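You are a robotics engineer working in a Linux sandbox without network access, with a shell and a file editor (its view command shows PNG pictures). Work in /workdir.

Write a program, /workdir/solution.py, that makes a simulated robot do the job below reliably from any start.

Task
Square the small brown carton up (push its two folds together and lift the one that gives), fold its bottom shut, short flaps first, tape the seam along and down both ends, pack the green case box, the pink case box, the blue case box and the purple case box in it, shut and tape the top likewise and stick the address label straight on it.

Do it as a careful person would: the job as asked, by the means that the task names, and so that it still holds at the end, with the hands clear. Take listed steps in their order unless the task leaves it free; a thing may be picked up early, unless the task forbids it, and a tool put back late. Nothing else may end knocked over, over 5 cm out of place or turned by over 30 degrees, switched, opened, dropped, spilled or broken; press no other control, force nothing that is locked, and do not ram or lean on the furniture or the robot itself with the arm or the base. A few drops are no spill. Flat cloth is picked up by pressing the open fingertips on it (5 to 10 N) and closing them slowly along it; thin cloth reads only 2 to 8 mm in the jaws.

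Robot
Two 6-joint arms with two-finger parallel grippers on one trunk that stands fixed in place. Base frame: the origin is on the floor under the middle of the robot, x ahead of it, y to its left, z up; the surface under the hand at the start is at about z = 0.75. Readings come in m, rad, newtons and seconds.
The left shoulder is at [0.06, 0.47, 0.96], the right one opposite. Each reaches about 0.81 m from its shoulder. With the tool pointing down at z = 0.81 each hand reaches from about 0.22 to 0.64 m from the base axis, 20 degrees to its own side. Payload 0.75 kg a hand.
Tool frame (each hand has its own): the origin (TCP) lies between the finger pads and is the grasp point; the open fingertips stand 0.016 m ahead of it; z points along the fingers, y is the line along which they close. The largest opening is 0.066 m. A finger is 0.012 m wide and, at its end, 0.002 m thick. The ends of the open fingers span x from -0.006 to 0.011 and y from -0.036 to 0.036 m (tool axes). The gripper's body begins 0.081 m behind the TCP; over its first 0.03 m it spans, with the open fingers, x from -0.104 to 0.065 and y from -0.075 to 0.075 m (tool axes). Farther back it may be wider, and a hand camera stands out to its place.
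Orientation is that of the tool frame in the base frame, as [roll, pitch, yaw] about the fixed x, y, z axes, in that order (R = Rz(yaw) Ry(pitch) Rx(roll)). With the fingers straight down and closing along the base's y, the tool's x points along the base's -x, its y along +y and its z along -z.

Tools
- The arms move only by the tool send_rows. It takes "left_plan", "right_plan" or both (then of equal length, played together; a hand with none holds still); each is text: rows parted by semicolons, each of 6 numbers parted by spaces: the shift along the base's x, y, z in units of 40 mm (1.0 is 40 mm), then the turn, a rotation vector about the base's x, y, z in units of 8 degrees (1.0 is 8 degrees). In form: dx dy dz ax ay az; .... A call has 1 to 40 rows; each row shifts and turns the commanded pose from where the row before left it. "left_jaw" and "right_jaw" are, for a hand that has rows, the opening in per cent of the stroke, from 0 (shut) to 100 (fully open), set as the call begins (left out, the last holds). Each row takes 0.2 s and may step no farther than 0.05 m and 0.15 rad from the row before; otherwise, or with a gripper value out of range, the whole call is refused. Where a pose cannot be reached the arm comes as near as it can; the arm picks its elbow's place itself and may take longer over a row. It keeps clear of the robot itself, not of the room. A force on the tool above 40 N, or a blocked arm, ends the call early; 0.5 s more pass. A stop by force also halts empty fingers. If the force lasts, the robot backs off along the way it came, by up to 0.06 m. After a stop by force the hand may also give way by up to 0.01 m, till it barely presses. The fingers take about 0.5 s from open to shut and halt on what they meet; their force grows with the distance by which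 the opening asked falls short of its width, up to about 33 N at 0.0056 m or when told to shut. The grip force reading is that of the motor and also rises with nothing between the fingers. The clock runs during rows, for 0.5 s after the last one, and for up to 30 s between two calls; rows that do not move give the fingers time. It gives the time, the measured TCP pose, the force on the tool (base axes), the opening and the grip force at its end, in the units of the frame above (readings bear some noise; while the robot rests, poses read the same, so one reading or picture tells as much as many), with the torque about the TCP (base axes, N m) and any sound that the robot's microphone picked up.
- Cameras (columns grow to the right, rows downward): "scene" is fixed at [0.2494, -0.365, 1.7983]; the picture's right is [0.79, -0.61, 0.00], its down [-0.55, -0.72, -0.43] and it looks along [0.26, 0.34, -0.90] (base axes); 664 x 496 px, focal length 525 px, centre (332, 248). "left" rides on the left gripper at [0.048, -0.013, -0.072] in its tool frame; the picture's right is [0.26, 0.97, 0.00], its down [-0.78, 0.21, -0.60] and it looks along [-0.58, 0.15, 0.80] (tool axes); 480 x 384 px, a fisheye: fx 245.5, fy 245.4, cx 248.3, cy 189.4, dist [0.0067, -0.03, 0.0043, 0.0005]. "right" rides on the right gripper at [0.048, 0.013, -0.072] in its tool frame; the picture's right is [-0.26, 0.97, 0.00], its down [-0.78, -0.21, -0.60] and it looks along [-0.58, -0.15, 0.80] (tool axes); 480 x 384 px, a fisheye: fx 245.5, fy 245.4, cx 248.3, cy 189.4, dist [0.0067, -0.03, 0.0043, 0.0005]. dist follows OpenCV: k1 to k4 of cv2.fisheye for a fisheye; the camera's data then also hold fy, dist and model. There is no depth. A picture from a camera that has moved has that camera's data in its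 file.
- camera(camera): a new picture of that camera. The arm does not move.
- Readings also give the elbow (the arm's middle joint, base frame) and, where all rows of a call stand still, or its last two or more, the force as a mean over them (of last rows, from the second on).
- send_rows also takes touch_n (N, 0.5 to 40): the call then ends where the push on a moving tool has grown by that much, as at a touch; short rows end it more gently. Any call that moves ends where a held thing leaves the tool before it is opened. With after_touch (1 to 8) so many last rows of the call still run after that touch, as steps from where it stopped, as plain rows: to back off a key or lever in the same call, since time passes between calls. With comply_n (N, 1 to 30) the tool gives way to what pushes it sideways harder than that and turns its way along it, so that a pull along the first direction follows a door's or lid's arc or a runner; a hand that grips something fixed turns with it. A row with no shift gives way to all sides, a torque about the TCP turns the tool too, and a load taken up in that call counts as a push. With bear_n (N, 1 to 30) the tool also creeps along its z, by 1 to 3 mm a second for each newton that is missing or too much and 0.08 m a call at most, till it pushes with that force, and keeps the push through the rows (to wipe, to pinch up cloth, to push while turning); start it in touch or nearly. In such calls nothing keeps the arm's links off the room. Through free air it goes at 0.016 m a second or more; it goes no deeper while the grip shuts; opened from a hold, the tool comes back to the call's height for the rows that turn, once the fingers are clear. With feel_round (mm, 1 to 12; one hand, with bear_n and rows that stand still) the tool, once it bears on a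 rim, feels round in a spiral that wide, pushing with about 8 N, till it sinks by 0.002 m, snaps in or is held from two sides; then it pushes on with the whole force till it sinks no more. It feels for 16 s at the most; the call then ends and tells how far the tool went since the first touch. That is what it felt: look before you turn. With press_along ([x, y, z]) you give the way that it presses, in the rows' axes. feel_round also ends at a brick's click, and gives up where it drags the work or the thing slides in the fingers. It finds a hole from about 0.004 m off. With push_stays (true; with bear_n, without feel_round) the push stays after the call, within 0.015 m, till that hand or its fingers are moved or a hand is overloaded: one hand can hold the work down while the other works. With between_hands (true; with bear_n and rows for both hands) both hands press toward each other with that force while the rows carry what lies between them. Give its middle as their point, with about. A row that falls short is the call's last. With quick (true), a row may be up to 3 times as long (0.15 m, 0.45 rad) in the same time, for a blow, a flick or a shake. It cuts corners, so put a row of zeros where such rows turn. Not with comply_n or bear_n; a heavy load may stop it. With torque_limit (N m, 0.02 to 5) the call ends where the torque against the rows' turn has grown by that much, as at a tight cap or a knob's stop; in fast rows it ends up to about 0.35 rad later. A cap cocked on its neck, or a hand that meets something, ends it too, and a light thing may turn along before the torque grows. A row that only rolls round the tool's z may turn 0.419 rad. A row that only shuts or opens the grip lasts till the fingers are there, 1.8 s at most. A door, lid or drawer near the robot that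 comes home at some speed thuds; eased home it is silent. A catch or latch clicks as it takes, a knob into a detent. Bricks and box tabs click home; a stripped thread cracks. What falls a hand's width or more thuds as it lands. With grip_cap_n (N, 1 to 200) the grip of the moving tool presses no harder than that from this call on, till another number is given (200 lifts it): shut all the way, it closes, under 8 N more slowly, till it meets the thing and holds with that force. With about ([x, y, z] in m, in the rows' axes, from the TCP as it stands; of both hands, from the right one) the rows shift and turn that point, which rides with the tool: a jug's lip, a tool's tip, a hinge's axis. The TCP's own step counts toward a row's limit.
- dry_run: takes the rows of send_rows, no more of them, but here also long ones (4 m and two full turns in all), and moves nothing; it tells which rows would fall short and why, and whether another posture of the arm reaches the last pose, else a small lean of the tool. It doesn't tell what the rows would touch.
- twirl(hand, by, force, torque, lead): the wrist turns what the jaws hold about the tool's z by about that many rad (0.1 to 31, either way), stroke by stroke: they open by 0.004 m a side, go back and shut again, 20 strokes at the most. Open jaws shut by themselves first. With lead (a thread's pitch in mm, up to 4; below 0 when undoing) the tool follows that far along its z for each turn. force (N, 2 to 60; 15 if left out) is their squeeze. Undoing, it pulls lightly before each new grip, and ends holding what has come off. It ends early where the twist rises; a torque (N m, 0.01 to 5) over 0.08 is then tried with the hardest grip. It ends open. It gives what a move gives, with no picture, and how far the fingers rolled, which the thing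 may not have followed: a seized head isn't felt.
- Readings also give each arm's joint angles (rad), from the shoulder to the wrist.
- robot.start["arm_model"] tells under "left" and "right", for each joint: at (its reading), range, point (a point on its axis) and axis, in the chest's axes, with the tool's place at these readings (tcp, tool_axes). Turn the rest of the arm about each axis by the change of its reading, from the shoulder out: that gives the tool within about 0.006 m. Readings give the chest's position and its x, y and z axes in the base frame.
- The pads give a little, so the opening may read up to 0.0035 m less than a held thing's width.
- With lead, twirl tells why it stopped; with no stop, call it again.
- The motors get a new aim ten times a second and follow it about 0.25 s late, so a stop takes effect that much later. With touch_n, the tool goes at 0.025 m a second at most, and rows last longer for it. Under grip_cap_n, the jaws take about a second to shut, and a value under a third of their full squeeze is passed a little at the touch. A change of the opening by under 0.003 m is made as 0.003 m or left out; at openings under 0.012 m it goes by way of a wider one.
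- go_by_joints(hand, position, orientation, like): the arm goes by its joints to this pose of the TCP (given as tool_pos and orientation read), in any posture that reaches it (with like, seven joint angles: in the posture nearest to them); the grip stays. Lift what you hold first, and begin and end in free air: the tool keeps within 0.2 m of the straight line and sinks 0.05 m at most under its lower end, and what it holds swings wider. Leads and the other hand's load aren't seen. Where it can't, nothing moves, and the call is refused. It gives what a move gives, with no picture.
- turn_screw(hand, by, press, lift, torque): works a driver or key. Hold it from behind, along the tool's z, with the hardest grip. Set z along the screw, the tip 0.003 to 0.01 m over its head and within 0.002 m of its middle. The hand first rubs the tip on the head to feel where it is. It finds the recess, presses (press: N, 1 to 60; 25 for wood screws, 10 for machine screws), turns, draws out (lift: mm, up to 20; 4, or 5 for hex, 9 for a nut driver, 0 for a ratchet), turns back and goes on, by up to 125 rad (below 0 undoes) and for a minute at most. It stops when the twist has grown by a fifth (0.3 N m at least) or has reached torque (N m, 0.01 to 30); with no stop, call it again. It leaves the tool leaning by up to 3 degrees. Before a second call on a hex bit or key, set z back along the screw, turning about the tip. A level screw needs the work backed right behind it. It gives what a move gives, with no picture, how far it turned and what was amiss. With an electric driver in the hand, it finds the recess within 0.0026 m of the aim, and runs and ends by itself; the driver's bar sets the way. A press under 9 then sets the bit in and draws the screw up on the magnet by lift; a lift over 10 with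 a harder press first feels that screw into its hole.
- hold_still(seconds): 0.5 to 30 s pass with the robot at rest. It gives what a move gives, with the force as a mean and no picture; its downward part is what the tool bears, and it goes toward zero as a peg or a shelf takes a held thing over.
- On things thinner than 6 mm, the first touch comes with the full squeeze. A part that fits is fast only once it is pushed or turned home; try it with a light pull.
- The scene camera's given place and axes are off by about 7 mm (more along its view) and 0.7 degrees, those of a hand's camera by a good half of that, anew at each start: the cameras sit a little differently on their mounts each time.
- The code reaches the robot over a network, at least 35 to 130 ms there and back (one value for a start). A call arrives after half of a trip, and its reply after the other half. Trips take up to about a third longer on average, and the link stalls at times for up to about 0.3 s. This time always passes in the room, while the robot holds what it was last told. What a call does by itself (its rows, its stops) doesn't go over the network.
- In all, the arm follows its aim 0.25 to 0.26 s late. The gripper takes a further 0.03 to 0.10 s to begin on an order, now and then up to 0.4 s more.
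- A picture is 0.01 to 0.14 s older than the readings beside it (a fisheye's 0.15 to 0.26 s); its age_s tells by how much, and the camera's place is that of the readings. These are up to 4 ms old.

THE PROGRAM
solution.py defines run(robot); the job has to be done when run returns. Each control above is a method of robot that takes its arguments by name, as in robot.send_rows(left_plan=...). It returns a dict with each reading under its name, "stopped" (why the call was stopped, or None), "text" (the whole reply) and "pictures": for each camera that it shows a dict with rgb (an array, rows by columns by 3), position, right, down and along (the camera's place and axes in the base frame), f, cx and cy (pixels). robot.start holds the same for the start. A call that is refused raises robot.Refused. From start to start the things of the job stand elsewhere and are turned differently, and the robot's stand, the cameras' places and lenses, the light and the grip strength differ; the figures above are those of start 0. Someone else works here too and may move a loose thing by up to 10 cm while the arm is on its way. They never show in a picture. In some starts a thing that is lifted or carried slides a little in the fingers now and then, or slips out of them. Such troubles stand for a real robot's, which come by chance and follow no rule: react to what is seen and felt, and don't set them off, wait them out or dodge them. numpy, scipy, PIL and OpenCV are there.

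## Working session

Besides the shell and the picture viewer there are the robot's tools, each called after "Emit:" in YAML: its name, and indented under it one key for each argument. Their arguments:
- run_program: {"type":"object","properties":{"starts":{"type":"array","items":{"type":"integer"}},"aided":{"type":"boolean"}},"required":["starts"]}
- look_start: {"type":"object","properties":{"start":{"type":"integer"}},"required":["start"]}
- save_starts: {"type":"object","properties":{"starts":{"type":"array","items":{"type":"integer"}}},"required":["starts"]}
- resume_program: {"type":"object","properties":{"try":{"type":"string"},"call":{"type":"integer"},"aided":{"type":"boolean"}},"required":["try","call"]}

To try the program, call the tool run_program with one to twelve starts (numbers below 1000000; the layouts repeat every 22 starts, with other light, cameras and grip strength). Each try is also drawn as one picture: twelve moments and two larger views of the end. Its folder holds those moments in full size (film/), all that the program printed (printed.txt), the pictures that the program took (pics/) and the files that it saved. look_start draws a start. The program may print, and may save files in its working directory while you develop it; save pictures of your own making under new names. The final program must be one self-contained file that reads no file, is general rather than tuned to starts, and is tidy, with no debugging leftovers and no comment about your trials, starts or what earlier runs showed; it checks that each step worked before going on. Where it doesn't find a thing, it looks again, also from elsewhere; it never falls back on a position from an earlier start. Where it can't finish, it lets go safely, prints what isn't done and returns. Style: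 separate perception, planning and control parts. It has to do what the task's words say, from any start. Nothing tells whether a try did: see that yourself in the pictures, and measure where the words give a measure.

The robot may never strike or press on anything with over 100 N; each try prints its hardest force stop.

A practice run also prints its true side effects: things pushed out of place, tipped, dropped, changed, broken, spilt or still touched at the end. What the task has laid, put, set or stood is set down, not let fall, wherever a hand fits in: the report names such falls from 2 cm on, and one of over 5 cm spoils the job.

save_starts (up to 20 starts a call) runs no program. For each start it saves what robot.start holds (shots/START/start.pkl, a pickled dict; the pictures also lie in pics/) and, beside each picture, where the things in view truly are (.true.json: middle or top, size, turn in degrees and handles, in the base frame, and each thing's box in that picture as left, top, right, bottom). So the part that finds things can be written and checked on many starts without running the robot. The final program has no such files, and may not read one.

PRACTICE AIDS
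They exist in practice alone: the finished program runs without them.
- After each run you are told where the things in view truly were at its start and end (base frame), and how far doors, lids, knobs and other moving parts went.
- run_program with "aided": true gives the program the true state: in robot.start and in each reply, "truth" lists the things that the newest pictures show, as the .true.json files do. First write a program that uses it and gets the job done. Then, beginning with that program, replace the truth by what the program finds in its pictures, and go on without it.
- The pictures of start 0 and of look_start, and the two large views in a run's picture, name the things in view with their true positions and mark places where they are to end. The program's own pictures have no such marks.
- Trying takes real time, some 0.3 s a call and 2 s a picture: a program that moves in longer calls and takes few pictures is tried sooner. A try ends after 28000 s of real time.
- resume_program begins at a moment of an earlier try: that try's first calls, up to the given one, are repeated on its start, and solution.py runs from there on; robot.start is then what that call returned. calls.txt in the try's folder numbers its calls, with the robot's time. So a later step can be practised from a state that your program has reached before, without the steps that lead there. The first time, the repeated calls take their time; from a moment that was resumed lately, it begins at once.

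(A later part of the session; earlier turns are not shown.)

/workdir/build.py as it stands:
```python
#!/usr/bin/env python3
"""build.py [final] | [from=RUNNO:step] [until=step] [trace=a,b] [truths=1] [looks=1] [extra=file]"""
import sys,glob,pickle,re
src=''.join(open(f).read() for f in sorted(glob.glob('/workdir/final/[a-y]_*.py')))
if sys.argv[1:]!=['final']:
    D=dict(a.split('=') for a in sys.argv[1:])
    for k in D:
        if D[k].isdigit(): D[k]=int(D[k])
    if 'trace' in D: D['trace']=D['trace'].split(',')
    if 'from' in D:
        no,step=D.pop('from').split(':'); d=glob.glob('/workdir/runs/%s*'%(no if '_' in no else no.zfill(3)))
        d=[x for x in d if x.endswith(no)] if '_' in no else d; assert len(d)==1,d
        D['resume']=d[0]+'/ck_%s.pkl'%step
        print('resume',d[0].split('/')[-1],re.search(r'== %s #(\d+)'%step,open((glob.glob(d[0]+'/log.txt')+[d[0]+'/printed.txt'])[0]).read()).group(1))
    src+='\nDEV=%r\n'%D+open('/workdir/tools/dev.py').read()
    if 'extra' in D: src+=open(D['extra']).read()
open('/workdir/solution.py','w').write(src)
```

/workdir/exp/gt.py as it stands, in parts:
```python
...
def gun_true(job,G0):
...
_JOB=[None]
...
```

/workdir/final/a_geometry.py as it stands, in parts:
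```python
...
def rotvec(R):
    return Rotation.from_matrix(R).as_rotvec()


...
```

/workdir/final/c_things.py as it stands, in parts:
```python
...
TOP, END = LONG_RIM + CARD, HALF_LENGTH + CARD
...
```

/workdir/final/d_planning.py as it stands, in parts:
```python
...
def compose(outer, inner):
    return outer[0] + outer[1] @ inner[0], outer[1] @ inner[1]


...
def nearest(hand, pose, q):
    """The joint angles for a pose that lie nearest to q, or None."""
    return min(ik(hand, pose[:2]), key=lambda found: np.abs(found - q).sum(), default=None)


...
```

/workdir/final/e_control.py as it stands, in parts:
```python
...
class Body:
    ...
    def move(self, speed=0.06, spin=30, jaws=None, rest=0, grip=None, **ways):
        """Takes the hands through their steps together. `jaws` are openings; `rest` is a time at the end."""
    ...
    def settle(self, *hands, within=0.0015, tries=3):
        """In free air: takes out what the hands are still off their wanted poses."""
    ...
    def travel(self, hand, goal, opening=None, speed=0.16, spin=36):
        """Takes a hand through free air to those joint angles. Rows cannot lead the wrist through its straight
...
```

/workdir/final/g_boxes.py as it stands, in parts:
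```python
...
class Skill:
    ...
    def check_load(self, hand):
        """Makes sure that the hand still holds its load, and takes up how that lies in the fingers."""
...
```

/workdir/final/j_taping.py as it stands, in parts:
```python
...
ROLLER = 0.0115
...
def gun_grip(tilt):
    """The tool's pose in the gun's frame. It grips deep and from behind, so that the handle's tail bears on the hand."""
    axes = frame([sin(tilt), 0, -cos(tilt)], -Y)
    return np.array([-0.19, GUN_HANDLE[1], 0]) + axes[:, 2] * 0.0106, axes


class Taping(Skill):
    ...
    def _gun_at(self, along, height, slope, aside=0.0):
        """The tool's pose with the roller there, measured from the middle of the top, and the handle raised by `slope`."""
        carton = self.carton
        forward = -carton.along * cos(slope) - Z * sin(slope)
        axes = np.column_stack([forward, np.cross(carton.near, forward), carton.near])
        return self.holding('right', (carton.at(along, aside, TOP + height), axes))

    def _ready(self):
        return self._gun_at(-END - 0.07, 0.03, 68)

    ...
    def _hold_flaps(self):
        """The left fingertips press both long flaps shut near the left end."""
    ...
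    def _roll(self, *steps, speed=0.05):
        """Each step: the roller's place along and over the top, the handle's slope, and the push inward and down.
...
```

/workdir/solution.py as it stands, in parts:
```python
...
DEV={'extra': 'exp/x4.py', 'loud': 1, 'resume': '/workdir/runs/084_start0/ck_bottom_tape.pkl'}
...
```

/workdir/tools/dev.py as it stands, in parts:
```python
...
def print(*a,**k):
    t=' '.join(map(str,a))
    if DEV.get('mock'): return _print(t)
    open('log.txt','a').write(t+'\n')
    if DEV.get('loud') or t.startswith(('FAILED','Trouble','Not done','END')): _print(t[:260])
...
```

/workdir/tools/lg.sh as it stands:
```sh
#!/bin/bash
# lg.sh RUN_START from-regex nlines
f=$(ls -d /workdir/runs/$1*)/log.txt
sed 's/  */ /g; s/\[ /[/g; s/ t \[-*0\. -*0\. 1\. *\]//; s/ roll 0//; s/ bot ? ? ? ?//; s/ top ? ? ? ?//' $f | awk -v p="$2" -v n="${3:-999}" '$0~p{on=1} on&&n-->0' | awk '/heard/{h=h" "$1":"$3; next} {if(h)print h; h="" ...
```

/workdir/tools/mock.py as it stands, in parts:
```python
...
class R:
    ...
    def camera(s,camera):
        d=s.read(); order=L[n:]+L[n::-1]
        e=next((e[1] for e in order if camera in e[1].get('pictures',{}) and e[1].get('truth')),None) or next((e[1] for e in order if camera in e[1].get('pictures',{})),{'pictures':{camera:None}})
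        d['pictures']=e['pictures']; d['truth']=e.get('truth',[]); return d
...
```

View /workdir/view/a.png

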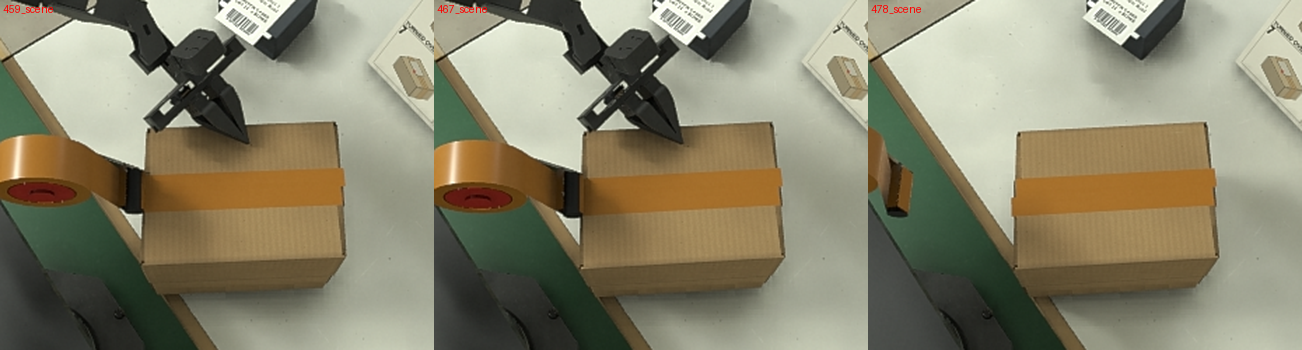

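```bash
cd /workdir && cat exp/gt.py > exp/x5.py && cat >> exp/x5.py <<'E'
def dev_setup(job): _JOB[0]=job; DEV['heard']=0
def dev_bottom_tape(job):
    T=job.taping; body=job.body; arm=body.arms['right']; wall=END+ROLLER
    T._hold_flaps(); body.travel('right', nearest('right', T._ready(), np.zeros(6)), speed=0.1, spin=25); T.check_load('right')
    d=compose(gun_grip(57),arm.load.pose); print('load',np.round(d[0]*1e3),np.round(np.degrees(rotvec(d[1])),1))
    for F,sl,side in TRIALS:
        body.move(right=[T._gun_at(-wall - 0.04, -0.05, sl-3,side), T._gun_at(-wall - 0.012, -0.05, sl,side)]); body.settle('right'); o='F%g s%d n%d:'%(F,sl,side*1e3); T.aside=side
        for st in ((-wall,-.05,sl,F/2,0),(-wall,-.05,sl,F,0),(-wall,-.038,sl,F,0),(-wall,-.026,sl,F,0),(-wall,-.014,sl,F,0),(-wall-.015,-.02,sl,0,0)):
            body.heard=''; T._roll(st,speed=.025); o+=' [%s]'%body.heard
            if side: T.aside=side
            if st[1]==-.038: g=gun_true(job,compose(arm.wanted,arm.load.pose)[1]).split('fl')[0]
        body.heard=''; body.move(right=T._gun_at(-wall-.08,.05,66)); body.move(right=T._gun_at(-wall-.04,.11,60)); print(o,'away',body.heard,g)
        body.robot.camera(camera='scene'); body.move(right=T._ready())
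    raise _End
TRIALS=[(2,84,0),(3.5,84,0),(5,84,0),(6.5,84,0),(8,84,0),(10,84,0),(8,76,0),(8,84,.01),(8,84,.018),(8,84,0)]
E
./build.py from=083_start0:bottom_gun extra=exp/x5.py troubles=0
```

```text
resume 083_start0 355
```

Emit:
resume_program:
  try: "083_start0"
  call: 355
  aided: true

```text
start 0: the program ran to its end; ended at 771 s after 79 calls; force stops 0; side effects: order carton back bottom is still touched; order carton front bottom is still touched; picture: runs/086_start0/film.png
truly, at the start (base frame, m): small brown carton middle [0.498, -0.056, 0.752], turned -92.0 degrees; green case box middle [0.535, 0.256, 0.769], turned -120.0 degrees; small brown carton inside top [0.453, -0.054, 0.838], turned -92.0 degrees; pink case box middle [0.374, 0.186, 0.769], turned 5.0 degrees; blue case box middle [0.501, 0.141, 0.769], turned 14.0 degrees; purple case box middle [0.69, -0.155, 0.769], turned 26.0 degrees; address label middle [0.655, 0.1, 0.825], turned -76.0 degrees; small brown carton back bottom flap middle [0.397, -0.222, 0.762], turned to 0.0 degrees (shut 90.0, open 0.0); small brown carton front bottom flap middle [0.404, -0.052, 0.752], turned to 0.0 degrees (shut 90.0, open 0.0); small brown carton left bottom flap middle [0.41, -0.017, 0.759], turned to 0.0 degrees (shut 90.0, open 0.0); small brown carton back wall middle [0.491, -0.225, 0.762], turned to 178.0 degrees (shut 90.0, open 0.0); small brown carton left wall middle [0.5, -0.021, 0.759], turned to 2.0 degrees (shut 90.0, open 0.0); small brown carton back top flap middle [0.585, -0.229, 0.762], turned to 0.0 degrees (shut 90.0, open 0.0); label feeder middle [0.68, 0.106, 0.787], turned -76.0 degrees; small brown carton left top flap middle [0.589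, -0.024, 0.759], turned to 0.0 degrees (shut 90.0, open 0.0); small brown carton front top flap middle [0.592, -0.06, 0.752], turned to 0.0 degrees (shut 90.0, open 0.0)
truly, at the end (base frame, m): small brown carton middle [0.381, -0.222, 0.886], turned -34.0 degrees; green case box middle [0.392, 0.442, 0.769], turned 175.0 degrees; small brown carton inside top [0.429, -0.149, 0.931], turned -34.0 degrees; pink case box middle [0.394, 0.562, 0.769], turned 15.0 degrees; blue case box middle [0.536, 0.444, 0.769], turned -3.0 degrees; purple case box middle [0.531, 0.561, 0.769], turned 11.0 degrees; address label middle [0.655, 0.1, 0.825], turned -76.0 degrees; small brown carton left bottom flap middle [0.365, -0.109, 0.933], turned to 89.7 degrees (shut 90.0, open 0.0); small brown carton left wall middle [0.33, -0.084, 0.886], turned to 87.8 degrees (shut 90.0, open 0.0); small brown carton front bottom flap middle [0.405, -0.186, 0.938], turned to 89.1 degrees (shut 90.0, open 0.0); small brown carton back bottom flap middle [0.459, -0.116, 0.938], turned to 88.4 degrees (shut 90.0, open 0.0); small brown carton back wall middle [0.482, -0.08, 0.886], turned to 92.2 degrees (shut 90.0, open 0.0); small brown carton left top flap middle [0.33, -0.084, 0.797], turned to 0.0 degrees (shut 90.0, open 0.0); small brown carton right bottom flap middle [0.498, -0.193, 0.933], turned to 89.7 degrees (shut 90.0, open 0.0); small brown carton front top flap middle [0.381, -0.221, 0.793], turned to 0.3 degrees (shut 90.0, open 0.0); small brown carton back top flap middle [0.482, -0.081, 0.793], turned to 0.9 degrees (shut 90.0, open 0.0)
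truly, parts that move: small brown carton back bottom flap turns from 90 (shut) to 0 (open) degrees: 0 at the start, 0 to 90.3 on the way, 88.4 at the end; small brown carton front bottom flap turns from 90 (shut) to 0 (open) degrees: 0 at the start, 0 to 90.3 on the way, 89.1 at the end; small brown carton left bottom flap turns from 90 (shut) to 0 (open) degrees: 0 at the start, 0 to 90 on the way, 89.7 at the end; small brown carton back wall turns from 90 (shut) to 0 (open) degrees: 178 at the start, 92.2 to 178 on the way, 92.2 at the end; small brown carton left wall turns from 90 (shut) to 0 (open) degrees: 2 at the start, 2 to 87.8 on the way, 87.8 at the end; small brown carton back top flap turns from 90 (shut) to 0 (open) degrees: 0 at the start, 0 to 0.9 on the way, 0.9 at the end; small brown carton left top flap turns from 90 (shut) to 0 (open) degrees: 0 at the start, 0 to 0 on the way, 0 at the end; small brown carton front top flap turns from 90 (shut) to 0 (open) degrees: 0 at the start, 0 to 0.3 on the way, 0.3 at the end
FAILED bottom tape #434 Halt('stopped in row 8 (right hand): the held thing left the tool; the commanded pose is now the measured one')
```

```bash
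cd /workdir && cat runs/086_start0/log.txt | cut -c1-150
```

```text
load [-5.  2. 39.] [  1.8 -12.8   0.8]
F2 s84 n0: [] [] [rip] [] [] [] away snap a-136 n8 h-42 al83 roll3 |C 433 -153 y55 
F3.5 s84 n0: [] [rip] [] [] [rip] [] away snap a-137 n9 h-41 al81 roll3 |C 433 -153 y55 
F5 s84 n0: [rip] [] [] [rip] [rip] [] away snap a-138 n5 h-44 al80 roll2 |C 432 -153 y55 
F6.5 s84 n0: [] [rip] [] [rip] [] [] away snap a-136 n1 h-47 al80 roll1 |C 432 -152 y55 
F8 s84 n0: [] [] [] [rip] [rip] [] away snap a-137 n1 h-50 al79 roll1 |C 430 -151 y55 
  #433 STOP stopped in row 8 (right hand): the held thing left the tool; the commanded pose is now the
   at #433 _send:1170 < move:1196 < dev_bottom_tape:2590 < <lambda>:2532
   #433  |L tip 363 -108 948 e(2 -1 4) F(0 1 3) g66.0 |R tip 589 -246 1075 e(0 0 0) F(-2 0 -1) g0.0
    est [ 433 -156  886] yaw 55.2 roll 0 sh -2.1 up [90 90 90 89]
    tru [ 431 -151  886] yaw 56.7 t [-0.  0. -1.] th [87.8] bot 90 89 90 88 top 0 0 ? 1
FAILED bottom tape #434 Halt('stopped in row 8 (right hand): the held thing left the tool; the commanded pose is now the measured one')
```

```bash
cd /workdir && sed -i 's/^TRIALS=.*/TRIALS=[(8,84,0),(8,84,0),(8,84,0),(8,84,0),(8,84,0),(5,76,0),(5,68,0),(5,84,.01),(5,84,.018),(5,84,.026),(5,84,-.012),(5,84,-.02),(5,84,0)]/' exp/x5.py && ./build.py from=083_start2:bottom_gun extra=exp/x5.py troubles=0
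```

```text
resume 083_start2 336
```

Emit:
resume_program:
  try: "083_start2"
  call: 336
  aided: true

```text
start 2: the program ran to its end; ended at 886 s after 199 calls; force stops 0; side effects: order carton back bottom is still touched; order carton front bottom is still touched; order gun is still touched; order gun does not stay where it was left; picture: runs/087_start2/film.png
truly, at the start (base frame, m): green case box middle [0.392, 0.154, 0.769], turned 98.0 degrees; small brown carton inside top [0.427, -0.042, 0.838], turned -107.0 degrees; pink case box middle [0.309, 0.292, 0.769], turned 46.0 degrees; blue case box middle [0.506, 0.171, 0.769], turned 63.0 degrees; purple case box middle [0.628, -0.281, 0.769], turned 67.0 degrees; address label middle [0.65, 0.155, 0.825], turned -60.0 degrees; small brown carton back bottom flap middle [0.331, -0.191, 0.762], turned to 0.0 degrees (shut 90.0, open 0.0); small brown carton front bottom flap middle [0.38, -0.028, 0.752], turned to 0.0 degrees (shut 90.0, open 0.0); small brown carton left bottom flap middle [0.394, 0.004, 0.759], turned to 0.0 degrees (shut 90.0, open 0.0); small brown carton back wall middle [0.421, -0.218, 0.762], turned to 178.0 degrees (shut 90.0, open 0.0); small brown carton left wall middle [0.48, -0.022, 0.759], turned to 2.0 degrees (shut 90.0, open 0.0); small brown carton back top flap middle [0.511, -0.245, 0.762], turned to 0.0 degrees (shut 90.0, open 0.0); small brown carton front top flap middle [0.56, -0.082, 0.752], turned to 0.0 degrees (shut 90.0, open 0.0); small brown carton left top flap middle [0.566, -0.048, 0.759], turned to 0.0 degrees (shut 90.0, open 0.0); label feeder middle [0.673, 0.168, 0.787], turned -60.0 degrees
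truly, at the end (base frame, m): small brown carton middle [0.384, -0.227, 0.886], turned -33.0 degrees; green case box middle [0.539, 0.445, 0.769], turned 177.0 degrees; small brown carton inside top [0.432, -0.155, 0.931], turned -33.0 degrees; pink case box middle [0.396, 0.445, 0.769], turned -5.0 degrees; blue case box middle [0.398, 0.563, 0.769], turned -165.0 degrees; purple case box middle [0.537, 0.561, 0.769], turned -169.0 degrees; address label middle [0.65, 0.155, 0.825], turned -60.0 degrees; small brown carton left bottom flap middle [0.368, -0.115, 0.933], turned to 90.0 degrees (shut 90.0, open 0.0); small brown carton left wall middle [0.333, -0.09, 0.886], turned to 87.8 degrees (shut 90.0, open 0.0); red tape gun middle [0.605, -0.261, 1.095], turned -25.0 degrees; small brown carton front bottom flap middle [0.408, -0.191, 0.937], turned to 90.3 degrees (shut 90.0, open 0.0); small brown carton back bottom flap middle [0.461, -0.122, 0.937], turned to 90.3 degrees (shut 90.0, open 0.0); small brown carton back wall middle [0.485, -0.086, 0.886], turned to 92.2 degrees (shut 90.0, open 0.0); small brown carton left top flap middle [0.333, -0.09, 0.797], turned to 0.0 degrees (shut 90.0, open 0.0); small brown carton right bottom flap middle [0.501, -0.198, 0.933], turned to 90.0 degrees (shut 90.0, open 0.0); small brown carton front top flap middle [0.384, -0.227, 0.793], turned to 0.6 degrees (shut 90.0, open 0.0)
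truly, parts that move: small brown carton back bottom flap turns from 90 (shut) to 0 (open) degrees: 0 at the start, -6.5 to 90.3 on the way, 90.3 at the end; small brown carton front bottom flap turns from 90 (shut) to 0 (open) degrees: 0 at the start, 0 to 90.3 on the way, 90.3 at the end; small brown carton left bottom flap turns from 90 (shut) to 0 (open) degrees: 0 at the start, 0 to 137.2 on the way, 90 at the end; small brown carton back wall turns from 90 (shut) to 0 (open) degrees: 178 at the start, 45 to 178 on the way, 92.2 at the end; small brown carton left wall turns from 90 (shut) to 0 (open) degrees: 2 at the start, 2 to 135 on the way, 87.8 at the end; small brown carton back top flap turns from 90 (shut) to 0 (open) degrees: 0 at the start, -0.1 to 2.1 on the way, 0.5 at the end; small brown carton front top flap turns from 90 (shut) to 0 (open) degrees: 0 at the start, -0.2 to 1.9 on the way, 0.6 at the end; small brown carton left top flap turns from 90 (shut) to 0 (open) degrees: 0 at the start, 0 to 0 on the way, 0 at the end
```

```bash
cd /workdir && cat runs/087_start2/log.txt | cut -c1-150; tools/lg.sh 083_start0 "STOP" 5
```

```text
load [ 3.  2. 26.] [ 1.1 -5.8  1.1]
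F8 s84 n0: [rip] [] [] [rip] [rip] [] away snap a-136 n1 h-43 al80 roll1 |C 432 -154 y56 
F8 s84 n0: [] [] [] [rip] [rip] [] away snap a-136 n-1 h-58 al80 roll1 |C 432 -154 y56 
F8 s84 n0: [] [] [] [rip] [rip] [] away snap a-137 n-0 h-58 al80 roll1 |C 432 -154 y56 
F8 s84 n0: [] [] [] [rip] [rip] [] away snap a-137 n-0 h-59 al79 roll1 |C 433 -155 y56 
F8 s84 n0: [] [] [] [rip] [rip] [] away snap a-136 n0 h-62 al80 roll1 |C 433 -155 y56 
F5 s76 n0: [] [] [] [rip] [rip] [] away snap a-138 n-1 h-63 al77 roll1 |C 429 -157 y56 
F5 s68 n0: [] [] [] [] [] [] away  a-147 n-0 h-61 al67 roll1 |C 429 -154 y56 
F5 s84 n10: [] [] [] [rip] [rip] [] away snap a-137 n10 h-58 al81 roll1 |C 433 -157 y56 
F5 s84 n18: [] [] [] [] [] [] away  a-137 n12 h-66 al81 roll0 |C 434 -157 y56 
F5 s84 n26: [] [] [] [] [] [] away  a-136 n18 h-65 al82 roll-1 |C 434 -157 y56 
F5 s84 n-12: [] [] [] [] [] [] away  a-136 n-24 h-64 al82 roll-2 |C 434 -157 y56 
F5 s84 n-20: [] [] [] [] [] [] away  a-137 n-31 h-66 al81 roll-2 |C 434 -157 y56 
F5 s84 n0: [] [] [] [] [rip] [] away snap a-137 n-18 h-68 al81 roll-3 |C 434 -157 y56 
 #64 STOP stopped in row 5 (left hand): the held thing left the tool; the commanded pose is now the 
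 at #64 _send:1145 < move:1171 < pick:1543 < clear_away:1621
 #64 |L tip 375 186 832 e(0 0 0) F(-3 3 0) g38.0
 est [493 -142 756] yaw -2.9 roll -90 sh -88.0 up [0 0 0 0]
 tru [494 -141 758] yaw -2.5 t [1. -0.04 -0. ] th [2.0] bot 0 0 ? 0 top 0 0 ? ?
```

```bash
cd /workdir && ls final && wc -l final/*.py
```

```text
a_geometry.py
b_vision.py
c_things.py
d_planning.py
e_control.py
f_looking.py
g_boxes.py
h_erecting.py
i_folding.py
j_taping.py
k_label.py
y_job.py
   151 final/a_geometry.py
   360 final/b_vision.py
   302 final/c_things.py
   212 final/d_planning.py
   251 final/e_control.py
   108 final/f_looking.py
   321 final/g_boxes.py
   239 final/h_erecting.py
   123 final/i_folding.py
   175 final/j_taping.py
    83 final/k_label.py
   101 final/y_job.py
  2426 total
```

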